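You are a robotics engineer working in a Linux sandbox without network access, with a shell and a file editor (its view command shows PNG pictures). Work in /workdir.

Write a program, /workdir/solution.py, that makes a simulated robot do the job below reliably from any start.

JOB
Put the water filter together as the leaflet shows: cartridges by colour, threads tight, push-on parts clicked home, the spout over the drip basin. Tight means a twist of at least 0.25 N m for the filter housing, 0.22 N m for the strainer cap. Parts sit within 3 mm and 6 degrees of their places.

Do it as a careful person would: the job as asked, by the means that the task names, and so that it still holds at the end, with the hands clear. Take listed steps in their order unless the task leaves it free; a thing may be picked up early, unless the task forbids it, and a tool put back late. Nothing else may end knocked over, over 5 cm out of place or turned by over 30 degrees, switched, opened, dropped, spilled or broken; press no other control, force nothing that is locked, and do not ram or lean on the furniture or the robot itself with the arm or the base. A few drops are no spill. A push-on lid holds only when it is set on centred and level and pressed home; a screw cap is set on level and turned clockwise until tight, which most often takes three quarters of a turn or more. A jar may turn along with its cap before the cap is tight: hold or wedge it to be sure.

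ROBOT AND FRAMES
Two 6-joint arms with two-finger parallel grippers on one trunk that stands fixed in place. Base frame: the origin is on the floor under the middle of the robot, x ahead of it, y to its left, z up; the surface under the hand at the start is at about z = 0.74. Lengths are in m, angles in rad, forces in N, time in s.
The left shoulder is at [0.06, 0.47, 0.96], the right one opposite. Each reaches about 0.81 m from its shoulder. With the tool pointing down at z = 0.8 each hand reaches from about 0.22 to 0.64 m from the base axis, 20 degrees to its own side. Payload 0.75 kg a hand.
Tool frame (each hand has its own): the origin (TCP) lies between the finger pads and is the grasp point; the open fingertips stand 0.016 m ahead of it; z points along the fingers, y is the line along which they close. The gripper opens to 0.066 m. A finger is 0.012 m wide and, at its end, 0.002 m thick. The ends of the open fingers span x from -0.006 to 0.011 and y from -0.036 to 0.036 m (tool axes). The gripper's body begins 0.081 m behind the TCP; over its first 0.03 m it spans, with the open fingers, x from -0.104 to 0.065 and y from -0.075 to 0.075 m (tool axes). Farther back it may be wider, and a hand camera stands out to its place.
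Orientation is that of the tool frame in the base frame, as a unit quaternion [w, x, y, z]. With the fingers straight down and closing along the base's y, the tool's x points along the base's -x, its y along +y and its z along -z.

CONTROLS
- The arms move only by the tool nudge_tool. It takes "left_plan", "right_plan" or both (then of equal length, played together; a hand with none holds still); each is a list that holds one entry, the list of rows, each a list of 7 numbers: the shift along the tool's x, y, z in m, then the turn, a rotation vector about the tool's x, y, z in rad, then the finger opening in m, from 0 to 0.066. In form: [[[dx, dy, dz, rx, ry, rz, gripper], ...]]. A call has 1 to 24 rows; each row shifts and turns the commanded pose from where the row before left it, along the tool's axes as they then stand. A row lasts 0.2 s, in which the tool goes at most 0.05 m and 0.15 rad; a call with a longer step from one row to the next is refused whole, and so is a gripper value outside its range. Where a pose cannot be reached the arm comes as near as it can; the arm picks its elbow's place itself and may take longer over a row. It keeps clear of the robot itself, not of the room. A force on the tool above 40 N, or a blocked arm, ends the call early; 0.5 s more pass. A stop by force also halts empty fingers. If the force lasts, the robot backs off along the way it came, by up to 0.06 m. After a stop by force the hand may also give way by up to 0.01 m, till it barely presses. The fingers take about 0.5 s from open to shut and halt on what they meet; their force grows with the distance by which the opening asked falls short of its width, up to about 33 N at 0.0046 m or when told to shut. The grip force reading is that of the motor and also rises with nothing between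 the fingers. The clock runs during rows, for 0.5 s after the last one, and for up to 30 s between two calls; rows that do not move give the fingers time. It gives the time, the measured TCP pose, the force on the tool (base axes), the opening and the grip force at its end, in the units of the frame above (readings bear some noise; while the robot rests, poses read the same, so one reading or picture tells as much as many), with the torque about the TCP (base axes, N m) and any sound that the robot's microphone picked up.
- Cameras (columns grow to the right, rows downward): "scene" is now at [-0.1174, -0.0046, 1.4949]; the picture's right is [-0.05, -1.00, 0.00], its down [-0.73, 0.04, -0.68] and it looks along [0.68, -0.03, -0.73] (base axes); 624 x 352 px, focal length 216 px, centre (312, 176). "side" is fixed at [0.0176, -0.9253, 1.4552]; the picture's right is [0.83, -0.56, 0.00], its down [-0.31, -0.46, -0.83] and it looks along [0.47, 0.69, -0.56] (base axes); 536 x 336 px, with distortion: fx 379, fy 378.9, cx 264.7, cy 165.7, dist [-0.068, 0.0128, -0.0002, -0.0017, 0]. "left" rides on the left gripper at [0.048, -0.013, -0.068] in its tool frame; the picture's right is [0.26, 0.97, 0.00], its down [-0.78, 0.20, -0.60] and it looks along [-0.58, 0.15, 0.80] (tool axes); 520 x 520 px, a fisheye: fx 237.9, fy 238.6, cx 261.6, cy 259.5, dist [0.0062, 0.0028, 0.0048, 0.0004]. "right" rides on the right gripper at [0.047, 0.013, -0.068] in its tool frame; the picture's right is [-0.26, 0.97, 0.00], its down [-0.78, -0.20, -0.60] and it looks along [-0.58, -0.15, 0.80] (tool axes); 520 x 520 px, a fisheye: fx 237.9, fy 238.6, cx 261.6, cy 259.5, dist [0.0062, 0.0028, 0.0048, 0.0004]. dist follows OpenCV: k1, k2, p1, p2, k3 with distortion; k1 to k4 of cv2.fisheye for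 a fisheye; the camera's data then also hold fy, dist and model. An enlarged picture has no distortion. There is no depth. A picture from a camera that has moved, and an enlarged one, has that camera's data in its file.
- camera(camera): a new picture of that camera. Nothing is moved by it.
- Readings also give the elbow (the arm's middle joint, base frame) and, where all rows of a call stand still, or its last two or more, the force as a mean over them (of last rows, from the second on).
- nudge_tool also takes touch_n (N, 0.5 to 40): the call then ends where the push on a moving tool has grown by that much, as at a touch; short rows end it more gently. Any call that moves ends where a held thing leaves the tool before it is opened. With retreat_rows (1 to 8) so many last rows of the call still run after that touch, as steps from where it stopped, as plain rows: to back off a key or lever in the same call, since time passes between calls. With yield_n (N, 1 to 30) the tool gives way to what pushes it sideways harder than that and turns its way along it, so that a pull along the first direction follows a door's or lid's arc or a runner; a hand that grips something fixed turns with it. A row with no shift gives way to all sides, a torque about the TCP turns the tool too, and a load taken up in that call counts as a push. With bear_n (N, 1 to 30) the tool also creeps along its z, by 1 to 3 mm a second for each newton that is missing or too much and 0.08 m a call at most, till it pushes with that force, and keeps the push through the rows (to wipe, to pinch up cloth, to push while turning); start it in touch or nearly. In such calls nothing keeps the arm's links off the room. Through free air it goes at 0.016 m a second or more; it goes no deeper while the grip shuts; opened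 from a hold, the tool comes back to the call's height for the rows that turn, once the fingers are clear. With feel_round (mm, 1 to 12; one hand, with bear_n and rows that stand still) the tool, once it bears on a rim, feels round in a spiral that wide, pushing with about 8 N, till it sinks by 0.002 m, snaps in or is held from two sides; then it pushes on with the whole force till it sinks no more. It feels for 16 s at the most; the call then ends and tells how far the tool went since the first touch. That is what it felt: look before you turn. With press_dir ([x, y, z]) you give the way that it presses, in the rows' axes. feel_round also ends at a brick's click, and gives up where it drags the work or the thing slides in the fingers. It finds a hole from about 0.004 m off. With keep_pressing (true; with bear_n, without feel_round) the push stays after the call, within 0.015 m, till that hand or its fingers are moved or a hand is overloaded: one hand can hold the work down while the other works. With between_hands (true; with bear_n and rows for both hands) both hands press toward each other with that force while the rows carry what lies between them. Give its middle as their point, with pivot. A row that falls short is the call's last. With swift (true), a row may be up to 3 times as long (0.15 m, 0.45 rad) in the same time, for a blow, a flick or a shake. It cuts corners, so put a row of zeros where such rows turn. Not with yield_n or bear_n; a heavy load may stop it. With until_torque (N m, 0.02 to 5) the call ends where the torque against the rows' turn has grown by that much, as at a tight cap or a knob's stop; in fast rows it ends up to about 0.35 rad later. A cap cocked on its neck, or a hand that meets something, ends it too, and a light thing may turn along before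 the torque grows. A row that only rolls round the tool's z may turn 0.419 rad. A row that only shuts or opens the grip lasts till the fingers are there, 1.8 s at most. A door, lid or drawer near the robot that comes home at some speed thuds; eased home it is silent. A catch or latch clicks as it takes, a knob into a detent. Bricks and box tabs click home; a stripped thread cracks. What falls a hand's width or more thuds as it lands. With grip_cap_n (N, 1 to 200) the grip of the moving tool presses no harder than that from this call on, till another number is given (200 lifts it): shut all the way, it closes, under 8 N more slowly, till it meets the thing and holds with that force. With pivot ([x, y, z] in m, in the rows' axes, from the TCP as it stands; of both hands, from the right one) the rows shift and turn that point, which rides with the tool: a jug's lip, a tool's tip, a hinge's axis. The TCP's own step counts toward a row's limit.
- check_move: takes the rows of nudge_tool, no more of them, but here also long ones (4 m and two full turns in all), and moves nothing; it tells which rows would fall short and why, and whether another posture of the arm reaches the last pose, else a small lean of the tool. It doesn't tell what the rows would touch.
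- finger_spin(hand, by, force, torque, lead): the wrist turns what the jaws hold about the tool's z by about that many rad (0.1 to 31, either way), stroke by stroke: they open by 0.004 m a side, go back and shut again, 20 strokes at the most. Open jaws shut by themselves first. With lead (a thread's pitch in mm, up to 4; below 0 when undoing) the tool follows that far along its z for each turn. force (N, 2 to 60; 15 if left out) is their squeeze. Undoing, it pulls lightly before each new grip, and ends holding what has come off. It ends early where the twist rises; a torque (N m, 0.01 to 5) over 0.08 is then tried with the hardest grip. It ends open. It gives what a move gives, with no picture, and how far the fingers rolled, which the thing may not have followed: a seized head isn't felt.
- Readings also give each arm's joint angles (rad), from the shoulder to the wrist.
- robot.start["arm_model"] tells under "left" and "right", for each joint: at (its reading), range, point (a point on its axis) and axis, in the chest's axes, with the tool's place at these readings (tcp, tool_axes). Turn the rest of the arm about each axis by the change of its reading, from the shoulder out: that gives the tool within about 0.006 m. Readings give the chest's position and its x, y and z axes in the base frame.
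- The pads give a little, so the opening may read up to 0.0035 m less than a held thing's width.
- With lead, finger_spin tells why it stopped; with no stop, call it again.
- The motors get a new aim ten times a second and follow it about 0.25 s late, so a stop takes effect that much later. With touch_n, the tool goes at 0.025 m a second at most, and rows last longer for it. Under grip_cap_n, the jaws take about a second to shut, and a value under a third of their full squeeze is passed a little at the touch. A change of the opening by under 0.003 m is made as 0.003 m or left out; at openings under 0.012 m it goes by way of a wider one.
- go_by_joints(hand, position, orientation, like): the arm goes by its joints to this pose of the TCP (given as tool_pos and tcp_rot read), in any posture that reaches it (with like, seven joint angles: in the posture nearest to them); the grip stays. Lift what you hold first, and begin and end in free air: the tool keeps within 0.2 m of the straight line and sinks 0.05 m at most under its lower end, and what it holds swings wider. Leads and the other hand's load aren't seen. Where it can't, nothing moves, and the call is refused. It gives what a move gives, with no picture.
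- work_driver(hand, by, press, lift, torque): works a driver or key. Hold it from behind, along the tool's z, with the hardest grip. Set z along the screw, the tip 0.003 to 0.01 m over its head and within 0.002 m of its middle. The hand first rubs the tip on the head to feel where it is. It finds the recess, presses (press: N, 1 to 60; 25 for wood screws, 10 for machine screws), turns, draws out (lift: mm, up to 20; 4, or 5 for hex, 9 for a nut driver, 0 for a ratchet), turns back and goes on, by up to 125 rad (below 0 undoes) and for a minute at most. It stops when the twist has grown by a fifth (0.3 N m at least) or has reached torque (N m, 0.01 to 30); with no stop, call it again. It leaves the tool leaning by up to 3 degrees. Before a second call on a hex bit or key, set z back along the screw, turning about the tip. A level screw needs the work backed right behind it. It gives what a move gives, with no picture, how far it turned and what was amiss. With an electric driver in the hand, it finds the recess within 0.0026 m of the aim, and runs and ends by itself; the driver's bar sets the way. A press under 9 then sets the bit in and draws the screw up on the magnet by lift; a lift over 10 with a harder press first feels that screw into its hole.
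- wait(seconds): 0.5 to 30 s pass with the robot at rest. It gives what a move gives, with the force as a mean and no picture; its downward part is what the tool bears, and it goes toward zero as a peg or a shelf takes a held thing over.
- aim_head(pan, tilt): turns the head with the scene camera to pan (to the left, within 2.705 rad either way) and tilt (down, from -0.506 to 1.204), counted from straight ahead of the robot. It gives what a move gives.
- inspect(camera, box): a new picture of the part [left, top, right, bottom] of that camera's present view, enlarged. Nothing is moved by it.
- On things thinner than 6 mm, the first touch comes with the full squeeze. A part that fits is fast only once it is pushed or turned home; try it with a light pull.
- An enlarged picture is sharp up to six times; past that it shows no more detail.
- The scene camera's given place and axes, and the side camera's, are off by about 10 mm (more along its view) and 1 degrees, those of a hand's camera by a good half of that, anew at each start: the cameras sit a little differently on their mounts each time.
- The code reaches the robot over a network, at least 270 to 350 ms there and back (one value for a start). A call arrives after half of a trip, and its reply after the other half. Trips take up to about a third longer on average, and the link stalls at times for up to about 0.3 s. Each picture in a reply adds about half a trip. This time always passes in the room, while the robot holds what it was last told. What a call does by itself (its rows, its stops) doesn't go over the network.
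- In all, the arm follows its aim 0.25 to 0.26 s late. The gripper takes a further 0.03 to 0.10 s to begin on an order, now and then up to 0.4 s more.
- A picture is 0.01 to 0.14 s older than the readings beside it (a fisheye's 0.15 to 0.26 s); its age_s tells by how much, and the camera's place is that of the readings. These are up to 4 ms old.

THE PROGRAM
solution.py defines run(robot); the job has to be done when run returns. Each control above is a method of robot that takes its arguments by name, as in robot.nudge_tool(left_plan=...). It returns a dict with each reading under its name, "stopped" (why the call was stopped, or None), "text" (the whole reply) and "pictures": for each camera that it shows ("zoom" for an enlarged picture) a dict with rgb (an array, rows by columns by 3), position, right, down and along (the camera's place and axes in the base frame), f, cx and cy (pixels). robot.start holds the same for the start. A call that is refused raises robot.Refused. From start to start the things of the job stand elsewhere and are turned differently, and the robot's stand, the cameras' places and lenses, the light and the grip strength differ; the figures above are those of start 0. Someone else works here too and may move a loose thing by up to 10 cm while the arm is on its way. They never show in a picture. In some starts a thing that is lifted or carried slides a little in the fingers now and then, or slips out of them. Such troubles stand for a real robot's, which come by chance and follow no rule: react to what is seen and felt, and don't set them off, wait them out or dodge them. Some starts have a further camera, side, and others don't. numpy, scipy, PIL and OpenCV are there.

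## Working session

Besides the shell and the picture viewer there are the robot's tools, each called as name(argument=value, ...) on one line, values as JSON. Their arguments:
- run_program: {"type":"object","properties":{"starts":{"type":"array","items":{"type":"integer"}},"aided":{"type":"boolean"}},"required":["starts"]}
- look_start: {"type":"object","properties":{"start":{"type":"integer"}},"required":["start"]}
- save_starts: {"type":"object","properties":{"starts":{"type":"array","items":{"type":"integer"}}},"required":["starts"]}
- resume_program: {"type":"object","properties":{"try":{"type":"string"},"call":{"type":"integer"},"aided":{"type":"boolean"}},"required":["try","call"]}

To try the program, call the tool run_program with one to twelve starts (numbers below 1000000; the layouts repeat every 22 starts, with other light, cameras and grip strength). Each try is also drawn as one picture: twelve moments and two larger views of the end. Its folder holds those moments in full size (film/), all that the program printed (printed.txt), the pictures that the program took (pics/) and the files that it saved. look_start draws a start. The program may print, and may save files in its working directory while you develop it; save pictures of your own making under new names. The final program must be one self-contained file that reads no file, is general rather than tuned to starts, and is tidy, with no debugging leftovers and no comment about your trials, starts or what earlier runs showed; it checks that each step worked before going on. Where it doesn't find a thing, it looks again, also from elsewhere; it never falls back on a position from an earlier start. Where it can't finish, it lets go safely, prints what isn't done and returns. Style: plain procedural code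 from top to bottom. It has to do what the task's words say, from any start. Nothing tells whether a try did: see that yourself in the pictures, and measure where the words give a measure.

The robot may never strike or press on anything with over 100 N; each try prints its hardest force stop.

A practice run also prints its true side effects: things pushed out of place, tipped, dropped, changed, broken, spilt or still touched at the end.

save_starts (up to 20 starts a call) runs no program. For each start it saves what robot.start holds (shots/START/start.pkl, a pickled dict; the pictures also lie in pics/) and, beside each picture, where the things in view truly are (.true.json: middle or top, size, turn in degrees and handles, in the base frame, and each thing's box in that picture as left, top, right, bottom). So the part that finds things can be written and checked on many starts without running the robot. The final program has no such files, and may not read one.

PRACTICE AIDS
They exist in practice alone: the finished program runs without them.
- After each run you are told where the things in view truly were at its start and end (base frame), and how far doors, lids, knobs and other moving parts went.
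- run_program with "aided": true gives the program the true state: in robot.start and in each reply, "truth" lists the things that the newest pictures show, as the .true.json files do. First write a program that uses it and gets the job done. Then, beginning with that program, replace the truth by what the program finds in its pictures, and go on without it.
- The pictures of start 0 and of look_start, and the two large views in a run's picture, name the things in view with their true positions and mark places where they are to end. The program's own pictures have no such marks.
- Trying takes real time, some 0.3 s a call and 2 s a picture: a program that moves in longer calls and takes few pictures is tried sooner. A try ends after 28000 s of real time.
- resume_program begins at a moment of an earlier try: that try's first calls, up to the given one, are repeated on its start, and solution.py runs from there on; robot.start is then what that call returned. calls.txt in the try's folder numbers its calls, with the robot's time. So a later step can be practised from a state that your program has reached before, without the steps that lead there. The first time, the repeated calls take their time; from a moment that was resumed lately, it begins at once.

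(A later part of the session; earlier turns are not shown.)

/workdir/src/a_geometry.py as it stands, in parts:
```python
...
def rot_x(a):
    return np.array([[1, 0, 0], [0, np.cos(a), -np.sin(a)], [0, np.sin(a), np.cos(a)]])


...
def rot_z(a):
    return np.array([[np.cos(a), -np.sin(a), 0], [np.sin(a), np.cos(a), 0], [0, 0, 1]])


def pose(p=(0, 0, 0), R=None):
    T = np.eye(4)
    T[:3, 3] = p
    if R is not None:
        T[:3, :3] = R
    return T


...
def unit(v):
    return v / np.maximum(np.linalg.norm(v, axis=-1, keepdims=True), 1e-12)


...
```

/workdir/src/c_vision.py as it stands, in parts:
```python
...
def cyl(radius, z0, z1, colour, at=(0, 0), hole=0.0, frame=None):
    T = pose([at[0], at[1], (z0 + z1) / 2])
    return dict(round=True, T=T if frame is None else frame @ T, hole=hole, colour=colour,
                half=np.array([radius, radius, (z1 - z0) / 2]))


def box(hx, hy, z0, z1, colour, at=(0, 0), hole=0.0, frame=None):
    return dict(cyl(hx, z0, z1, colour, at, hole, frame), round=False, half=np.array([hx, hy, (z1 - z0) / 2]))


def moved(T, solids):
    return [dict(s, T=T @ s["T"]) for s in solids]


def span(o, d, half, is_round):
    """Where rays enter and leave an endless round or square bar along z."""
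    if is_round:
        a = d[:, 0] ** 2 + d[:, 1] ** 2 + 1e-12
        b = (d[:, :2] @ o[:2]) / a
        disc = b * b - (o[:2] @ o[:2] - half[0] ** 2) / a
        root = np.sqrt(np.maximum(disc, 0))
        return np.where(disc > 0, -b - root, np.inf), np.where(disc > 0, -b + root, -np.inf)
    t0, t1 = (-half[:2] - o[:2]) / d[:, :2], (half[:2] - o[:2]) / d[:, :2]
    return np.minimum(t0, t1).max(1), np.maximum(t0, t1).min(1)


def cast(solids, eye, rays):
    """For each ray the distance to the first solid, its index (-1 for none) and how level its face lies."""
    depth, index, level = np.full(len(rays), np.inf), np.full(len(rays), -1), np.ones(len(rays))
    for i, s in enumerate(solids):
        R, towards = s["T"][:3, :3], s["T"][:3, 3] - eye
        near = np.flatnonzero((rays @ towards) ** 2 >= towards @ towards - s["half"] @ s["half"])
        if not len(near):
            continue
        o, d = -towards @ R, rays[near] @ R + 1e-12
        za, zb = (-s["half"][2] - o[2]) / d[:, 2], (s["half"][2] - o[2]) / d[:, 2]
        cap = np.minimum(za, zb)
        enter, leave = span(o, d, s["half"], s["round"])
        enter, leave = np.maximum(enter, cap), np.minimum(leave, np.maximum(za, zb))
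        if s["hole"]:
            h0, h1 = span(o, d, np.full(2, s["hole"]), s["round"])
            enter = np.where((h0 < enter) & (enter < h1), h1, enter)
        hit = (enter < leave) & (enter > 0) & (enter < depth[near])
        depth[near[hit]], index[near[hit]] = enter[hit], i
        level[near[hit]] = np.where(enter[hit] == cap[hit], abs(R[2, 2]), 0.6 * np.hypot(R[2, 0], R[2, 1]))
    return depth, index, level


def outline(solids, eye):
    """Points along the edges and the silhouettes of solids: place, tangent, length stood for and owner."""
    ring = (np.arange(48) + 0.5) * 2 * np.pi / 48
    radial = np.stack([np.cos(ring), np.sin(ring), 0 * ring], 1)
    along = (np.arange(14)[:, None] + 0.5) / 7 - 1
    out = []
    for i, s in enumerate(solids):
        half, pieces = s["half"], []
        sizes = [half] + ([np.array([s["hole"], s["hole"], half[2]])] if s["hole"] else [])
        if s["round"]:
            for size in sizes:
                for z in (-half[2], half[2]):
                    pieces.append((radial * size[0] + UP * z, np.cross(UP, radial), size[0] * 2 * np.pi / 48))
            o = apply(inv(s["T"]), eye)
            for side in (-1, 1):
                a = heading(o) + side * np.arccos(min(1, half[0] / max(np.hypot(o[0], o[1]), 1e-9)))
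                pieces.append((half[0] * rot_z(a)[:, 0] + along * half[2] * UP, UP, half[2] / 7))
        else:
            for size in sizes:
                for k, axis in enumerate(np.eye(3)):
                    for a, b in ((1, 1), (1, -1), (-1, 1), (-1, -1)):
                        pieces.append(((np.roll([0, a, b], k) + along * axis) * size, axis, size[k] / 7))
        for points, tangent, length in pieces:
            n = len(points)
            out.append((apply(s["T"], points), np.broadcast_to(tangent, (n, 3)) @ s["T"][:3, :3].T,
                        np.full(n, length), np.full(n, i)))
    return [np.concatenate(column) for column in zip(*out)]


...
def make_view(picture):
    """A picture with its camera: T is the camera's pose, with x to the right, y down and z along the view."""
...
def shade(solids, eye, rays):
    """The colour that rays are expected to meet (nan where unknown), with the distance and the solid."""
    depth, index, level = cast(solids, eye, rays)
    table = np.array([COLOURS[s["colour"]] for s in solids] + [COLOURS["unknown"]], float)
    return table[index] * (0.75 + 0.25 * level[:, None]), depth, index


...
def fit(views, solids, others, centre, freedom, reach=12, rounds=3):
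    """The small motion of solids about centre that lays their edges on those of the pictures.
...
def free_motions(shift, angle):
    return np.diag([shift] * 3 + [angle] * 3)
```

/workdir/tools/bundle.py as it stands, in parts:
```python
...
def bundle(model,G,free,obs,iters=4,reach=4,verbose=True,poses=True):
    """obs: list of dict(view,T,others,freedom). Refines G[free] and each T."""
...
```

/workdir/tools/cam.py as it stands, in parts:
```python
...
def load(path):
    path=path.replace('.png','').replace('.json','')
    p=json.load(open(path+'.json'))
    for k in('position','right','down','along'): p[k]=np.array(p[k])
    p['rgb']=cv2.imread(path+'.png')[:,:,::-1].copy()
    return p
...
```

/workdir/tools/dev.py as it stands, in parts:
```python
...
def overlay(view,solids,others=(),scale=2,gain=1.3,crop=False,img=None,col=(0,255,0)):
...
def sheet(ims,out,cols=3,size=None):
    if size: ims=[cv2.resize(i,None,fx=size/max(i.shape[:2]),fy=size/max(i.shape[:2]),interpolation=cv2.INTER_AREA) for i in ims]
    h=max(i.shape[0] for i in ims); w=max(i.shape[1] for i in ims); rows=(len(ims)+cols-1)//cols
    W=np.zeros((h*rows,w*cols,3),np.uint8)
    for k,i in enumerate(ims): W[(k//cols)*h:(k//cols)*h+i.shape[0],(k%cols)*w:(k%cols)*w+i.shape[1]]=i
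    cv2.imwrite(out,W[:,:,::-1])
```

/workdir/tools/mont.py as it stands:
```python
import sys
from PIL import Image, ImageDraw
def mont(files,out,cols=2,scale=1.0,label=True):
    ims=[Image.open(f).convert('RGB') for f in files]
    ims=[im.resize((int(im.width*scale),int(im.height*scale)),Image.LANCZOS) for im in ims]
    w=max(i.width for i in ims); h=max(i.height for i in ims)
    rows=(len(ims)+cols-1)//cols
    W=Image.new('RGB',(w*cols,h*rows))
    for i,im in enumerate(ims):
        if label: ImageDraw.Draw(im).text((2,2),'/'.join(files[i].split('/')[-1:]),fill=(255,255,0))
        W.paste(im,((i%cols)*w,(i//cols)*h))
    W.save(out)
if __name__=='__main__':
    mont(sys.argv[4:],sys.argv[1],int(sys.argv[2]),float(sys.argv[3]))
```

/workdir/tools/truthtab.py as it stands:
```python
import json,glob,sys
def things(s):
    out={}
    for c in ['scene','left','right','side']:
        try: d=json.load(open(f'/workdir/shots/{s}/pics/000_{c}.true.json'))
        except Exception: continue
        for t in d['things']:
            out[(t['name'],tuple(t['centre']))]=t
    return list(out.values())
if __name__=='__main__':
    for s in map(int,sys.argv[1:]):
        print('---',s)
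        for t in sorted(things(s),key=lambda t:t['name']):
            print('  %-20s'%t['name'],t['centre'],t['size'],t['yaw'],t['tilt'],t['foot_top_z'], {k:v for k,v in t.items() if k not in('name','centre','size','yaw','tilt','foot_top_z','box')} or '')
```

```bash
cd /workdir; cat tools/basefit2.py tools/partfit.py tools/armfit.py exp/survey.py; cat shots/0/pics/*scene*.true.json | head -60; ls shots/0/pics view; python3 tools/truthtab.py 0
```

```text
__name__='x'
exec(open('/workdir/tools/basefit.py').read()); exec(open('/workdir/tools/bundle.py').read())
obs=[]
for s,(x,y,w) in {0:(.5666,-.0188,0),1:(.5766,-.0204,0),8:(.56,.028,0)}.items():
    L=pickle.load(open(f'runs/007_start{s}/log.pkl','rb'))
    T=pose([x,y,0.765],rot_z(w)); v=make_view(L[0]['pics']['zoom'])
    M,sh,n,_=fit([v],moved(T,base(G)),TABLE,T[:3,3],free_motions(0.01,0.02),reach=32,rounds=4); T=M@T
    print(s,T[:3,3],turn_vector(T[:3,:3])/DEG,sh)
    obs.append(dict(view=v,T=T,others=TABLE,s=s,tag='scene',d=L[0]))
    T0=pose([T[0,3],T[1,3],0.765],rot_z(heading(T[:3,0])))
    for d in L[1:]:
        k=list(d['pics'])[0]
        if k=='zoom' or d['tag']=='see': continue
        v=make_view(d['pics'][k]); darkmask(v); best=None
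        for yaw in (0,-3,3):
            M0=turned_about(v['T'][:3,3],rot_z(yaw*DEG))
            r=fit([v],moved(M0@T0,base(G)),TABLE,v['T'][:3,3],free_motions(0.01,0.05),reach=32,rounds=4)
            if best is None or r[1]>best[1]: best=(r[0]@M0,)+r[1:]
        if best[1]>0.45 and best[2]>250: obs.append(dict(view=v,T=best[0]@T0,others=TABLE,s=s,tag=k,d=d))
        else: print('skip',s,k,best[1:3])
free=[k for k in G if k!='pitch']
bundle(base,G,free,obs,iters=6,reach=8)
print([round(o['share'],2) for o in obs])
pickle.dump((G,[{k:(o[k] if k!='view' else o[k]['T']) for k in('view','T','s','tag','share','n')}|{'d':{a:b for a,b in o['d'].items() if a!='pics'}} for o in obs]),open('view/baseobs.pkl','wb'))
for o in obs:
    if o['tag']=='scene': print(o['T'][:3,3],turn_vector(o['T'][:3,:3])/DEG)
exec(open('/workdir/tools/bundle.py').read())
L=pickle.load(open('runs/009_start0/log.pkl','rb'))[3:]
TABLE=[box(0.5,0.9,0.60,0.73,'table',(0.55,-0.05))]
def ringm(g): return [cyl(0.029,-0.002,0.002,'black',hole=g['ri']),box(g['bl'],g['bw'],-0.002-g['bh'],-0.002,'wood'),box(g['hx'],0.117,-0.019,-0.002-g['bh'],'wood',(0,g['cy']))]
def basinm(g): return [box(0.029,0.029,-0.01,0.01,'grey',hole=g['hi']),box(0.028,0.028,-0.01,g['ledge'],'grey',hole=g['li']),box(0.028,0.028,-0.01,-0.007,'grey')]
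def gridm(g): return [box(0.025,0.025,-0.0105,-0.0105+g['t'],'white'),cyl(g['r'],-0.0105+g['t'],0.0105,'chrome')]
def gauzem(g): return [cyl(0.008,g['z'],g['top'],'red'),cyl(g['r'],-0.0165,g['z'],'gauze')]
def housem(g): return [cyl(0.029,-0.065,g['c'],'white',hole=g['ri']),cyl(g['rb'],g['c'],g['d0'],'clear',hole=g['ri']),cyl(g['rd'],g['d0'],g['d1'],'white'),cyl(g['rk'],g['d1'],0.065,'white')]
def elbowm(g):
    F=pose([0,0,g['zp']],rot_y(np.pi/2))
    return [cyl(0.011,-0.018,g['z1'],'white',hole=0.005),cyl(g['r2'],g['z1'],g['top'],'white'),cyl(g['rp'],0,g['lp'],'white',frame=F),cyl(g['rc'],g['lp'],g['lc'],'blue',frame=F)]
def capm(g): return [cyl(g['r'],-0.014,g['top'],'grey')]
def cartm(g): return [cyl(0.018,-0.044,g['z0'],'black'),cyl(g['r'],g['z0'],g['z1'],'grey'),cyl(0.018,g['z1'],g['top'],'black')]
lie=lambda yaw,roll=0: rot_z(yaw*DEG)@rot_y(np.pi/2)@rot_z(roll*DEG)
jobs=[(ringm,dict(ri=0.025,bl=0.036,bw=0.006,bh=0.012,hx=0.042,cy=-0.078),[(0,pose([0.36,-0.266,0.759],rot_z(1*DEG)))]),
(basinm,dict(hi=0.026,li=0.023,ledge=0.002),[(1,pose([0.522,-0.328,0.75],rot_z(51*DEG)))]),
(gridm,dict(t=0.003,r=0.006),[(2,pose([0.55,-0.577,0.7505],rot_z(-49*DEG)))]),
(gauzem,dict(z=0.005,r=0.0077,top=0.016),[(5,pose([0.359,-0.028,0.7565]))]),
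(housem,dict(c=-0.049,ri=0.024,rb=0.027,d0=0.042,d1=0.047,rd=0.028,rk=0.019),[(6,pose([0.375,0.097,0.769],lie(-141))),(10,pose([0.668,0.228,0.769],lie(2)))]),
(elbowm,dict(zp=0.009,z1=0.001,r2=0.0095,top=0.017,rp=0.008,lp=0.018,rc=0.0065,lc=0.021),[(7,pose([0.561,0.226,0.751],rot_z(-24*DEG-np.pi/2)@rot_y(96*DEG)@rot_z(-np.pi/2)))]),
(capm,dict(r=0.0175,top=0.013),[(8,pose([0.384,0.298,0.754]))]),
(cartm,dict(z0=-0.027,z1=0.027,r=0.017,top=0.043),[(9,pose([0.547,0.435,0.784]))])]
ims=[]
for model,G,seen in jobs:
    obs=[]
    for i,T in seen:
        v=make_view(L[i]['pics']['zoom']); best=None
        R=v['T'][:3,:3]
        for dx in(-0.012,0,0.012):
          for dy in (-0.012,0,0.012):
            T0=shifted(T,R@[dx,dy,0])
            M,sh,n,_=fit([v],moved(T0,model(G)),TABLE,T0[:3,3],free_motions(0.006,0.03),reach=40,rounds=4)
            if best is None or sh*n>best[0]: best=(sh*n,M@T0)
        obs.append(dict(view=v,T=best[1],others=TABLE,freedom=free_motions(0.01,0.03)))
    print(model.__name__)
    bundle(model,G,[k for k in G if not(model is capm and k=='r')],obs,iters=5,reach=14,verbose=False); print({k:round(float(x),4) for k,x in G.items()},[round(o['share'],2) for o in obs])
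    for o in obs: ims.append(overlay(o['view'],moved(o['T'],model(G)),TABLE,scale=1,crop=True)[::-1,::-1])
sheet(ims,'view/a.png',5,320)
exec(open('/workdir/tools/dev.py').read())
sys.path.insert(0,'exp'); import lib0
G,obs=pickle.load(open('view/baseobs.pkl','rb'))
def chain(h,a):
    S=lib0.shoulder(h); B=rot_z(a[0]); E=S+B@rot_y(a[1])@[0.05955,0,0.3]; F=B@rot_y(a[1]+a[2]); W=E+0.3*F[:,2]; F2=F@rot_z(a[3]); R=F2@rot_y(a[4])@rot_z(a[5])
    return [S,S,E,W,W,W],[UP,B[:,1],B[:,1],F[:,2],F2[:,1],R[:,2]],pose(W+0.1998*R[:,2],R)
def torques(h,a):
    P,A,T=chain(h,a)
    masses=[(1,0.8,(P[1]+P[2])/2+0.3*(P[2]-P[1])/2),(2,0.8,(P[2]+P[3])/2),(5,0.7,apply(T,[-0.012,0,-0.105]))]
    return np.array([sum(m*9.81*np.cross(c-P[j],-UP)@A[j] for k,m,c in masses if k>=j) for j in range(6)])
B={0:(.566,-.0188,-0.2),1:(.575,-.021,0),8:(.556,.0247,-0.1)}
def run_fit(s,h,use,show=False):
    O=[o for o in obs if o['s']==s and o['tag']==h and o['n']>400 and o['share']>0.68][:17]
    pre=[]
    for o in O:
        Tt=pose(o['d'][h+'_tool_pos'],lib0.quat_R(o['d'][h+'_tcp_rot'])); a=lib0.joints(o['d'],h)
        pre.append((inv(o['T'])@o['view'],a,torques(h,a),inv(Tt)@o['view'],Tt,chain(h,a)[2]))
    mount=np.mean([p[3] for p in pre],0)
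    sig=np.r_[[0.05]*6,[0.004]*3,[0.008]*3,[0.01,0.01,0.005,0.01],np.array([0,0.003,0.005,0.03,0.03,0.03])*use['sag'],0.02*use['scale'],np.array([0,0,0,.01,0,0.01])*use['play']]
    def res(u):
        x=u*sig; out=[]
        Tb=pose([B[s][0]+x[12],B[s][1]+x[13],0.768+x[14]],rot_z(x[15]))
        for X,a,tq,_,Tt,T0 in pre:
            X=X.copy(); X[:3,3]*=0.086/0.087*(1+x[22])
            T=chain(h,a+x[:6]+x[16:22]*tq+x[23:29]*np.tanh(tq/0.03))[2]
            if use['read']: T=T@inv(T0)@Tt
            meas=Tb@X@inv(mount@twist(x[6:12],np.zeros(3)))
            out.append(np.r_[(meas[:3,3]-T[:3,3])/0.001,turn_vector(meas[:3,:3]@T[:3,:3].T)/0.004])
        return np.r_[np.ravel(out),u]
    r=least_squares(res,np.zeros(len(sig))); x=r.x*sig; E=r.fun[:6*len(O)].reshape(-1,6)
    print(s,h,'rms mm',np.round(E[:,:3].std(0),2),'deg',np.round(E[:,3:].std(0)*0.004/DEG,2),'off',np.round(x[:6]/DEG,1),'mount',np.round(x[6:9]*1e3,1),np.round(x[9:12]/DEG,1),'base',np.round(x[12:15]*1e3,1),round(x[15]/DEG,2),'sag',np.round(x[17:22]*1e3,1),'sc',round(x[22],4),np.round(x[[26,28]]/DEG,2))
for use in (dict(sag=0,scale=1,play=0,read=0),dict(sag=1,scale=1,play=0,read=0),dict(sag=1,scale=1,play=1,read=0),dict(sag=1,scale=1,play=1,read=1)):
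    print(use)
    for s in B:
        for h in('right','left'): run_fit(s,h,use)
import numpy as np, time
from scipy.spatial.transform import Rotation as Rot

def quat_R(q): return Rot.from_quat([q[1],q[2],q[3],q[0]]).as_matrix()
def R_quat(R):
    q=Rot.from_matrix(R).as_quat(); return [q[3],q[0],q[1],q[2]]
def rows_to(p0,R0,p1,R1,g,n):
    rv=Rot.from_matrix(R0.T@R1).as_rotvec()/n
    R=R0; rows=[]
    for i in range(n):
        rows.append(list(R.T@(p1-p0)/n)+list(rv)+[g]); R=R@Rot.from_rotvec(rv).as_matrix()
    return [[float(x) for x in r] for r in rows]
def run(robot):
    t0=time.time()
    D=np.diag([-1.,1,-1]); s=robot.start
    plans={}
    for h,sg in (('left',1),('right',-1)):
        R1=Rot.from_rotvec([0,0,sg*0.6]).as_matrix()@D
        plans[h+'_plan']=[rows_to(np.array(s[h+'_tool_pos']),quat_R(s[h+'_tcp_rot']),np.array([0.27,sg*0.62,1.1]),R1,0.066,16)]
    r=robot.nudge_tool(**plans)
    print(r['left_tool_pos'],r['right_tool_pos'],r['stopped'],time.time()-t0)
    r=robot.aim_head(pan=0,tilt=0.87)
    r=robot.camera(camera='scene'); p=r['pictures']['scene']
    print(time.time()-t0)
    def proj(X):
        d=np.array(X)-p['position']; return np.array([d@p['right'],d@p['down']])/(d@p['along'])*p['f']+[p['cx'],p['cy']]
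    f=p['f']; w=624*f/900; h=352*f/900
    for x in (0.70,0.39):
        for y in ((0.40,-0.05,-0.5) if x>0.5 else (0.40,-0.03,-0.46)):
            c=proj([x,y,0.76])
            r=robot.inspect(camera='scene',box=[c[0]-w/2,c[1]-h/2,c[0]+w/2,c[1]+h/2])
            print(r['text'],time.time()-t0)
{"time_s": 0.0, "things": [{"name": "seal ring", "centre": [0.36, -0.266, 0.759], "size": [0.058, 0.058, 0.004], "yaw": -89.0, "tilt": 0, "foot_top_z": [0.757, 0.761], "box": [363, 206, 378, 219]}, {"name": "sediment cartridge", "centre": [0.466, 0.286, 0.784], "size": [0.036, 0.036, 0.088], "yaw": -164.0, "tilt": 0, "foot_top_z": [0.74, 0.828], "box": [227, 182, 241, 202]}, {"name": "seal ring", "centre": [0.362, -0.344, 0.759], "size": [0.058, 0.058, 0.004], "yaw": -89.0, "tilt": 0, "foot_top_z": [0.757, 0.761], "box": [382, 205, 397, 218]}, {"name": "carbon cartridge", "centre": [0.547, 0.435, 0.784], "size": [0.036, 0.036, 0.088], "yaw": -25.0, "tilt": 0, "foot_top_z": [0.74, 0.828], "box": [195, 169, 211, 188]}, {"name": "seal ring", "centre": [0.363, -0.422, 0.759], "size": [0.058, 0.058, 0.004], "yaw": -89.0, "tilt": 0, "foot_top_z": [0.757, 0.761], "box": [401, 205, 416, 217]}, {"name": "membrane cartridge", "centre": [0.427, 0.216, 0.784], "size": [0.036, 0.036, 0.088], "yaw": 93.0, "tilt": 0, "foot_top_z": [0.74, 0.828], "box": [243, 189, 256, 209]}, {"name": "gauze strainer", "centre": [0.359, -0.028, 0.756], "size": [0.016, 0.016, 0.033], "yaw": 110.0, "tilt": 0, "foot_top_z": [0.74, 0.773]}, {"name": "drip basin", "centre": [0.522, -0.328, 0.75], "size": [0.058, 0.058, 0.02], "yaw": 51.0, "tilt": 0, "foot_top_z": [0.74, 0.76], "box": [367, 175, 384, 191]}, {"name": "drip grid", "centre": [0.55, -0.577, 0.75], "size": [0.05, 0.05, 0.021], "yaw": -49.0, "tilt": 0, "foot_top_z":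 [0.74, 0.761], "box": [419, 173, 433, 184]}, {"name": "filter housing", "centre": [0.668, 0.228, 0.769], "size": [0.058, 0.058, 0.13], "yaw": 2.0, "tilt": 90, "foot_top_z": [0.739, 0.798], "box": [247, 156, 262, 174]}, {"name": "filter housing", "centre": [0.801, 0.436, 0.769], "size": [0.058, 0.058, 0.13], "yaw": 69.0, "tilt": 90, "foot_top_z": [0.739, 0.798]}, {"name": "filter housing", "centre": [0.375, 0.097, 0.769], "size": [0.058, 0.058, 0.13], "yaw": -141.0, "tilt": 90, "foot_top_z": [0.739, 0.798], "box": [264, 195, 293, 226]}, {"name": "strainer cap", "centre": [0.384, 0.298, 0.754], "size": [0.035, 0.035, 0.028], "yaw": 160.0, "tilt": 0, "foot_top_z": [0.74, 0.768], "box": [223, 208, 234, 219]}, {"name": "inlet elbow", "centre": [0.557, 0.224, 0.75], "size": [0.032, 0.022, 0.036], "yaw": -24.0, "tilt": 96, "foot_top_z": [0.736, 0.765], "box": [249, 176, 258, 185]}, {"name": "tap knob", "centre": [0.69, -0.135, 0.751], "size": [0.032, 0.032, 0.022], "yaw": 136.0, "tilt": 0, "foot_top_z": [0.74, 0.762]}, {"name": "swan-neck spout", "centre": [0.672, -0.402, 0.835], "size": [0.025, 0.104, 0.162], "yaw": -2.0, "tilt": 3, "foot_top_z": [0.752, 0.919], "box": [373, 147, 380, 161]}]}shots/0/pics:
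000_left.json
000_left.png
000_left.true.json
000_right.json
000_right.png
000_right.true.json
000_scene.json
000_scene.png
000_scene.true.json
000_side.json
000_side.png
000_side.true.json

view:
a.png
b.png
baseobs.pkl
--- 0
  carbon cartridge     [0.547, 0.435, 0.784] [0.036, 0.036, 0.088] -25.0 0 [0.74, 0.828] 
  drip basin           [0.522, -0.328, 0.75] [0.058, 0.058, 0.02] 51.0 0 [0.74, 0.76] 
  drip grid            [0.55, -0.577, 0.75] [0.05, 0.05, 0.021] -49.0 0 [0.74, 0.761] 
  filter housing       [0.668, 0.228, 0.769] [0.058, 0.058, 0.13] 2.0 90 [0.739, 0.798] 
  filter housing       [0.801, 0.436, 0.769] [0.058, 0.058, 0.13] 69.0 90 [0.739, 0.798] 
  filter housing       [0.375, 0.097, 0.769] [0.058, 0.058, 0.13] -141.0 90 [0.739, 0.798] 
  gauze strainer       [0.359, -0.028, 0.756] [0.016, 0.016, 0.033] 110.0 0 [0.74, 0.773] 
  inlet elbow          [0.557, 0.224, 0.75] [0.032, 0.022, 0.036] -24.0 96 [0.736, 0.765] 
  membrane cartridge   [0.427, 0.216, 0.784] [0.036, 0.036, 0.088] 93.0 0 [0.74, 0.828] 
  seal ring            [0.36, -0.266, 0.759] [0.058, 0.058, 0.004] -89.0 0 [0.757, 0.761] 
  seal ring            [0.362, -0.344, 0.759] [0.058, 0.058, 0.004] -89.0 0 [0.757, 0.761] 
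  seal ring            [0.363, -0.422, 0.759] [0.058, 0.058, 0.004] -89.0 0 [0.757, 0.761] 
  sediment cartridge   [0.466, 0.286, 0.784] [0.036, 0.036, 0.088] -164.0 0 [0.74, 0.828] 
  strainer cap         [0.384, 0.298, 0.754] [0.035, 0.035, 0.028] 160.0 0 [0.74, 0.768] 
  swan-neck spout      [0.672, -0.402, 0.835] [0.025, 0.104, 0.162] -2.0 3 [0.752, 0.919] 
  tap knob             [0.69, -0.135, 0.751] [0.032, 0.032, 0.022] 136.0 0 [0.74, 0.762] 
```

View /workdir/start0/pics/000_scene.png

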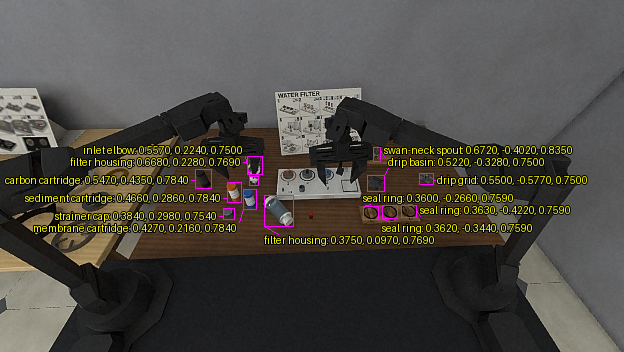

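```bash
cd /workdir; ls runs/003_start0/pics runs/004_start1/pics runs/004_start1; python3 tools/mont.py view/a.png 3 0.85 runs/004_start1/pics/*zoom*.png
```

```text
runs/003_start0/pics:
000_left.json
000_left.png
000_right.json
000_right.png
000_scene.json
000_scene.png
000_side.json
000_side.png
003_scene.json
003_scene.png
004_zoom.json
004_zoom.png
005_zoom.json
005_zoom.png
006_zoom.json
006_zoom.png
007_zoom.json
007_zoom.png
008_zoom.json
008_zoom.png
009_zoom.json
009_zoom.png
010_zoom.json
010_zoom.png
011_zoom.json
011_zoom.png
012_zoom.json
012_zoom.png

runs/004_start1:
calls.txt
film
film.png
pics
printed.txt
solution.py

runs/004_start1/pics:
000_left.json
000_left.png
000_right.json
000_right.png
000_scene.json
000_scene.png
000_side.json
000_side.png
004_scene.json
004_scene.png
005_zoom.json
005_zoom.png
006_zoom.json
006_zoom.png
007_zoom.json
007_zoom.png
008_zoom.json
008_zoom.png
009_zoom.json
009_zoom.png
010_zoom.json
010_zoom.png
```

View /workdir/view/a.png

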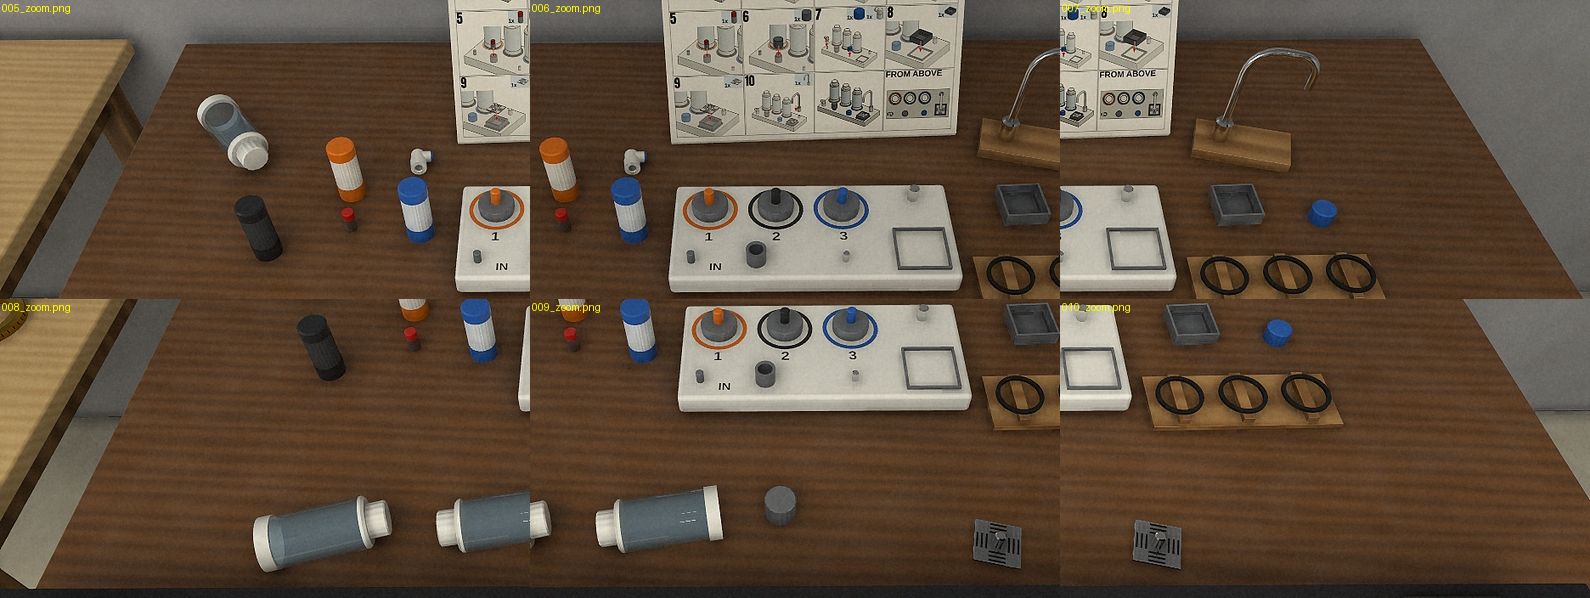

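```bash
cd /workdir; cat > /tmp/a.py <<'E'
exec(open('/workdir/tools/dev.py').read())
L=pickle.load(open('runs/007_start0/log.pkl','rb'))
for i,d in enumerate(L): print(i,d['tag'],list(d.get('pics',{})),d.get('right_finger_gap'),end=' | ')
print(); print(L[3]['text'])
ims=[]
for d in L:
    if d['tag'] in('see',) or 'fing' in d['tag'] or 'gap' in d['tag']:
        for k,p in d['pics'].items(): ims.append(np.uint8(255*(p['rgb']/255.)**0.55))
print(len(ims))
sheet(ims[:6],'view/a.png',3)
E
python3 /tmp/a.py; cat tools/bundle.py tools/basefit.py
```

```text
0 scene ['zoom'] 0.066 | 1 right ['right'] 0.066 | 2 right ['right'] 0.066 | 3 right ['right'] 0.066 | 4 right ['right'] 0.066 | 5 right ['right'] 0.066 | 6 right ['right'] 0.066 | 7 right ['right'] 0.066 | 8 right ['right'] 0.066 | 9 right ['right'] 0.066 | 10 right ['right'] 0.066 | 11 right ['right'] 0.066 | 12 right ['right'] 0.066 | 13 right ['right'] 0.066 | 14 right ['right'] 0.066 | 15 right ['right'] 0.066 | 16 right ['right'] 0.066 | 17 right ['right'] 0.066 | 18 rightgrip ['right'] 0.0399 | 19 rightgrip ['right'] 0.0201 | 20 rightgrip ['right'] 0.0 | 21 left ['left'] 0.066 | 22 left ['left'] 0.066 | 23 left ['left'] 0.066 | 24 left ['left'] 0.066 | 25 left ['left'] 0.066 | 26 left ['left'] 0.066 | 27 left ['left'] 0.066 | 28 left ['left'] 0.066 | 29 left ['left'] 0.066 | 30 left ['left'] 0.066 | 31 left ['left'] 0.066 | 32 left ['left'] 0.066 | 33 left ['left'] 0.066 | 34 left ['left'] 0.066 | 35 left ['left'] 0.066 | 36 leftgrip ['left'] 0.066 | 37 leftgrip ['left'] 0.066 | 38 leftgrip ['left'] 0.066 | 39 see ['left'] 0.0399 | 40 see ['zoom'] 0.0399 | 41 see ['left'] 0.0399 | 42 see ['zoom'] 0.0399 | 
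clock: 20.9
left_tool_pos: [0.2686, 0.6205, 1.0951]
left_tcp_rot: [-0.003, -0.302, 0.953, -0.012]
left_ft_force: [-0.7, -2.2, -0.9]
left_torque: [0.05, -0.02, 0.11]
left_finger_gap: 0.066
left_grasp_force: 0.0
left_joint angles: [-0.641, -0.323, 0.0, 1.787, 0.021, 1.689, -0.026]
left_elbow: [0.029, 0.447, 1.263]
right_tool_pos: [0.5335, -0.06, 0.9281]
right_tcp_rot: [0.234, -0.331, 0.909, 0.09]
right_ft_force: [-9.7, -8.0, -0.4]
right_torque: [-0.06, 0.04, -0.04]
right_finger_gap: 0.066
right_grasp_force: 0.1
right_joint angles: [0.714, 0.677, 0.0, 1.075, 0.002, 0.881, 0.014]
right_elbow: [0.237, -0.3169, 1.157]
right joints allow a turn about the tool's z of: [2.967, -2.967]
chest position: [0.0, 0.0001, 0.9599]
chest axes: [[1.0, 0.0, 0.0], [0.0, 1.0, 0.0], [0.0, 0.0, 1.0]]
head pan, tilt: [0.002, 0.869]
4
exec(open('/workdir/tools/dev.py').read())
def bundle(model,G,free,obs,iters=4,reach=4,verbose=True,poses=True):
    """obs: list of dict(view,T,others,freedom). Refines G[free] and each T."""
    for it in range(iters):
        H=np.zeros((len(free),)*2); b=np.zeros(len(free)); rms=[]
        for o in obs:
            v=o['view']; F=o.get('freedom',free_motions(0.01,0.05)); c=o['T'][:3,3]
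            mk=lambda g: moved(o['T'],model(g,o) if model.__code__.co_argcount==2 else model(g))
            if len(F):
                M,o['share'],o['n'],_=fit([v],mk(G),o['others'],c,F,reach=4,rounds=1); o['T']=M@o['T']
            e=visible_edges(v,mk(G),o['others'])
            if len(e['id'])<5: continue
            wh,sc=edge_profiles(v,e,reach)
            k=np.argmax(sc*np.exp(-0.5*(wh/(reach/(1.5+it*0.5)))**2),1); i=np.arange(len(k)); r=wh[i,k]; w=e['weight']*sc[i,k]/(1+(r/(2.0/(1+it)))**2)*o.get('w',1)
            eye=v['T'][:3,3]
            d=lambda P: np.sum((project(v,P)-e['pixels'])*e['normal'],1)
            Jg=np.stack([d(outline(mk({**G,n:G[n]+1e-5}),eye)[0][e['id']])/1e-5 for n in free],1)
            if len(F):
                Jp=np.stack([d(apply(twist(0.01*f,c),e['points']))/0.01 for f in F],1)
                A=np.linalg.inv(Jp.T@(Jp*w[:,None])+np.eye(len(F))); C=Jg.T@(Jp*w[:,None])
                H-=C@A@C.T; b-=C@A@(Jp.T@(w*r))
            H+=Jg.T@(Jg*w[:,None]); b+=Jg.T@(w*r); rms.append(np.sqrt(w@r**2/w.sum()))
        dg=np.linalg.solve(H+np.eye(len(free))*1e5,b)
        for n,x in zip(free,dg): G[n]+=x
        if verbose: print('rms',np.mean(rms),'max step mm',np.abs(dg).max()*1e3)
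    if verbose: print({n:round(float(G[n]),5) for n in free})
    return G
exec(open('/workdir/tools/dev.py').read())
G=dict(pitch=0.087,ro=0.037,ri=0.033,nr=0.0235,nh=0.014,pr=0.0065,ph=0.036,px=-0.04,py=-0.047,phx=0.0825,phy=0.18,pt=0.025,
  ix=-0.091,iy=0.108,ir=0.005,ih=0.018,wx=-0.09,wy=0.026,wr=0.0125,wi=0.009,wh=0.028,tx=-0.089,ty=-0.087,tr=0.004,th=0.016,sx=0.018,sy=-0.184,sr=0.0075,sh=0.02,fx=-0.072,fy=-0.185,fo=0.0345,fi=0.0305,fh=0.004)
def base(g):
    S=[box(g['phx'],g['phy'],-g['pt'],0,'white',(g['px'],g['py']))]
    for k,c in zip((1,0,-1),('orange','black','blue')):
        at=(0,k*g['pitch'])
        S+=[cyl(g['ro'],0,0.0002,c,at,g['ri']),cyl(g['nr'],0,g['nh'],'grey',at),cyl(g['pr'],g['nh'],g['ph'],c,at)]
    S+=[cyl(g['ir'],0,g['ih'],'grey',(g['ix'],g['iy'])),cyl(g['wr'],0,g['wh'],'grey',(g['wx'],g['wy']),g['wi']),cyl(g['tr'],0,g['th'],'chrome',(g['tx'],g['ty'])),
        cyl(g['sr'],0,g['sh'],'chrome',(g['sx'],g['sy'])),box(g['fo'],g['fo'],0,g['fh'],'grey',(g['fx'],g['fy']),g['fi'])]
    return S
TABLE=[box(0.4,0.7,0.70,0.74,'table',(0.55,-0.05))]
def darkmask(v):
    m=np.uint8(v['image'].max(2)<52); m=cv2.morphologyEx(m,cv2.MORPH_OPEN,np.ones((15,15),np.uint8))
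    n,l,st,_=cv2.connectedComponentsWithStats(m); big=np.isin(l,[i for i in range(1,n) if st[i,4]>3000])
    v['usable'][cv2.dilate(np.uint8(big),np.ones((13,13),np.uint8))>0]=0
if __name__=='__main__':
    import time
    L=pickle.load(open('runs/007_start0/log.pkl','rb'))
    T=pose([0.565,-0.017,0.765],rot_z(-0.012))
    v=make_view(L[0]['pics']['zoom']); t=time.time()
    M,sh,n,_=fit([v],moved(T,base(G)),TABLE,T[:3,3],free_motions(0.01,0.02),reach=24); T=M@T
    print(T,sh,n,time.time()-t)
    ims=[overlay(v,moved(T,base(G)),TABLE,crop=True)]
    for d in [L[i] for i in (1,2,3,7,14)]:
        v=make_view(d['pics']['right']); darkmask(v)
        M,sh,n,_=fit([v],moved(T,base(G)),TABLE,v['T'][:3,3],free_motions(0.01,0.05),reach=32,rounds=4)
        print(sh,n,turn_vector(M[:3,:3].T)/DEG,(apply(inv(M),v['T'][:3,3])-v['T'][:3,3])*1e3)
        ims.append(overlay(v,moved(M@T,base(G)),TABLE,crop=True))
    sheet(ims,'view/a.png',2,900)
```

```bash
cd /workdir; cat > /tmp/a.py <<'E'
exec(open('/workdir/tools/dev.py').read())
L=pickle.load(open('runs/007_start0/log.pkl','rb'))
ims=[]
for i in (3,18,19,20,39,40):
    for k,p in L[i]['pics'].items(): ims.append(np.uint8(255*(p['rgb']/255.)**0.55))
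sheet(ims[:6],'view/a.png',3)
E
python3 /tmp/a.py
```

```text
(no output)
```

View /workdir/view/a.png

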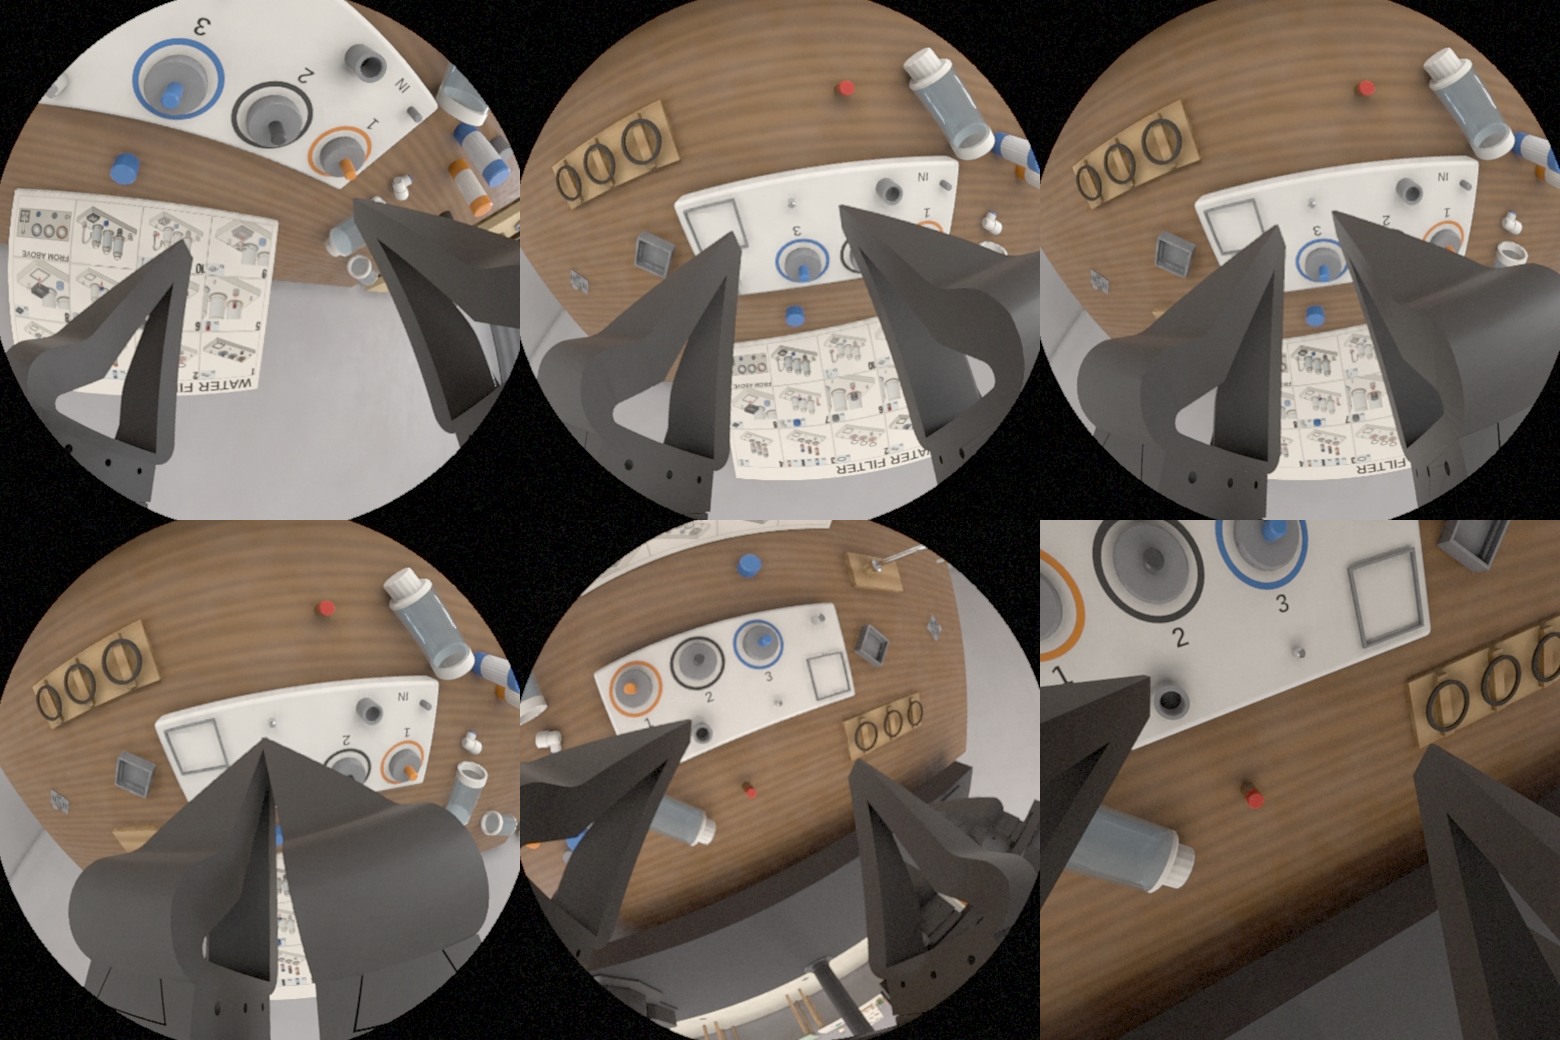

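```bash
cd /workdir; python3 - <<'E'
s=open('src/c_vision.py').read()
s=s.replace('''    return dict(round=True, T=T if frame is None else frame @ T, hole=hole, colour=colour,
                half=np.array([radius, radius, (z1 - z0) / 2]))''','''    return dict(round=True, T=T if frame is None else frame @ T, hole=hole, colour=colour, flare=np.zeros(2),
                half=np.array([radius, radius, (z1 - z0) / 2]))''')
s=s.replace('''def box(hx, hy, z0, z1, colour, at=(0, 0), hole=0.0, frame=None):
    return dict(cyl(hx, z0, z1, colour, at, hole, frame), round=False, half=np.array([hx, hy, (z1 - z0) / 2]))''',
'''def box(hx, hy, z0, z1, colour, at=(0, 0), hole=0.0, frame=None, flare=(0, 0)):
    """A box whose half widths, hx and hy at mid height, grow by flare for each metre along z."""
    return dict(cyl(hx, z0, z1, colour, at, hole, frame), round=False, flare=np.array(flare, float),
                half=np.array([hx, hy, (z1 - z0) / 2]))''')
s=s.replace('''def span(o, d, half, is_round):
    """Where rays enter and leave an endless round or square bar along z."""
    if is_round:''','''def span(o, d, half, solid):
    """Where rays enter and leave an endless round or square bar along z."""
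    if solid["round"]:''')
s=s.replace('''    t0, t1 = (-half[:2] - o[:2]) / d[:, :2], (half[:2] - o[:2]) / d[:, :2]
    return np.minimum(t0, t1).max(1), np.maximum(t0, t1).min(1)''','''    normals = np.column_stack([[1, -1, 0, 0], [0, 0, 1, -1], -np.repeat(solid["flare"], 2)])
    outward = normals @ d.T
    t = (np.repeat(half[:2], 2) - normals @ o)[:, None] / outward
    return np.where(outward < 0, t, -np.inf).max(0), np.where(outward > 0, t, np.inf).min(0)''')
s=s.replace('''        near = np.flatnonzero((rays @ towards) ** 2 >= towards @ towards - s["half"] @ s["half"])''','''        near = np.flatnonzero((rays @ towards) ** 2 >= towards @ towards - bulk(s) ** 2)''')
s=s.replace('span(o, d, s["half"], s["round"])','span(o, d, s["half"], s)').replace('span(o, d, np.full(2, s["hole"]), s["round"])','span(o, d, np.full(2, s["hole"]), s)')
s=s.replace('''def moved(T, solids):''','''def bulk(solid):
    """The radius of a ball that holds a solid."""
    return np.linalg.norm(solid["half"]) * (1 + abs(solid["flare"]).sum())


def moved(T, solids):''')
s=s.replace('''                        pieces.append(((np.roll([0, a, b], k) + along * axis) * size, axis, size[k] / 7))''','''                        line = np.roll([0, a, b], k) + along * axis
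                        line = line * (size + line[:, 2:] * size[2] * np.append(s["flare"], 0))
                        pieces.append((line, unit(line[1] - line[0]), size[k] / 7))''')
s=s.replace('''    return table[index] * (0.75 + 0.25 * level[:, None]), depth, index''','''    return table[index] * (0.75 + 0.25 * level[:, None]), depth, index''')
s=s.replace('''        level[near[hit]] = np.where(enter[hit] == cap[hit], abs(R[2, 2]), 0.6 * np.hypot(R[2, 0], R[2, 1]))''','''        if not s["flare"].any():
            level[near[hit]] = np.where(enter[hit] == cap[hit], abs(R[2, 2]), 0.6 * np.hypot(R[2, 0], R[2, 1]))''')
open('src/c_vision.py','w').write(s)
E
cat > tools/fingerfit.py <<'E'
exec(open('/workdir/tools/bundle.py').read())
def quat_R(q): return Rotation.from_quat([q[1],q[2],q[3],q[0]]).as_matrix()
def fing(g,o):
    S=[]; Ln=0.034
    for turn_ in (0,np.pi):
        F=pose(R=rot_z(turn_))@pose([0,o['gap']/2+g['off']+g['t']/2,0.016],rot_x(np.pi+g['lean']*10))
        S.append(box(g['a']+g['fx']*10*Ln/2,g['t']/2+g['fy']*10*Ln/2,0,Ln,'finger',frame=F,flare=(g['fx']*10,g['fy']*10)))
    return S
def root(gap):
    return [box(0.036,0.02,-0.076,-0.014,'unknown',at=(0,gap/2+0.018),frame=pose(R=rot_z(t))) for t in (0,np.pi)]
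G=dict(a=0.006,t=0.002,off=0.0,lean=0.027,fx=0.034,fy=0.02)
obs=[]
def add(d,pic,h):
    Tt=pose(d[h+'_tool_pos'],quat_R(d[h+'_tcp_rot'])); v=make_view(pic); v['T']=inv(Tt)@v['T']
    o=dict(view=v,T=np.eye(4),gap=d[h+'_finger_gap'],h=h,freedom=free_motions(0.005,1e-4))
    o['others']=root(o['gap'])+[box(3,3,0.3,0.4,'white')]
    M,sh,n,_=fit([v],fing(G,o),o['others'],v['T'][:3,3],np.diag([.005,.005,.007,.01,.01,.01]),reach=32,rounds=4); o['T']=M; o['sh']=sh
    obs.append(o)
for s in range(40):
    d=pickle.load(open(f'shots/{s}/start.pkl','rb'))
    for h in('left','right'): add(d,d['pictures'][h],h)
print(np.round([o['sh'] for o in obs],2))
sheet([overlay(o['view'],moved(o['T'],fing(G,o)),o['others'],scale=2,gain=2.5)[300:800,100:940] for o in obs[:6]],'view/a.png',2)
E
python3 tools/fingerfit.py
```

```text
[0.59 0.38 0.48 0.62 0.55 0.61 0.64 0.58 0.47 0.48 0.35 0.49 0.43 0.48 0.44 0.73 0.45 0.37 0.59 0.32 0.65 0.45 0.28 0.45 0.72 0.57 0.63 0.57 0.52 0.56 0.62 0.55 0.56 0.42 0.58 0.57 0.62 0.54 0.67
 0.54 0.5  0.4  0.51 0.55 0.5  0.67 0.56 0.46 0.47 0.52 0.58 0.29 0.59 0.49 0.5  0.56 0.53 0.63 0.43 0.51 0.38 0.58 0.59 0.6  0.65 0.55 0.56 0.67 0.67 0.47 0.41 0.6  0.65 0.47 0.55 0.54 0.5  0.56
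 0.62 0.52]
```

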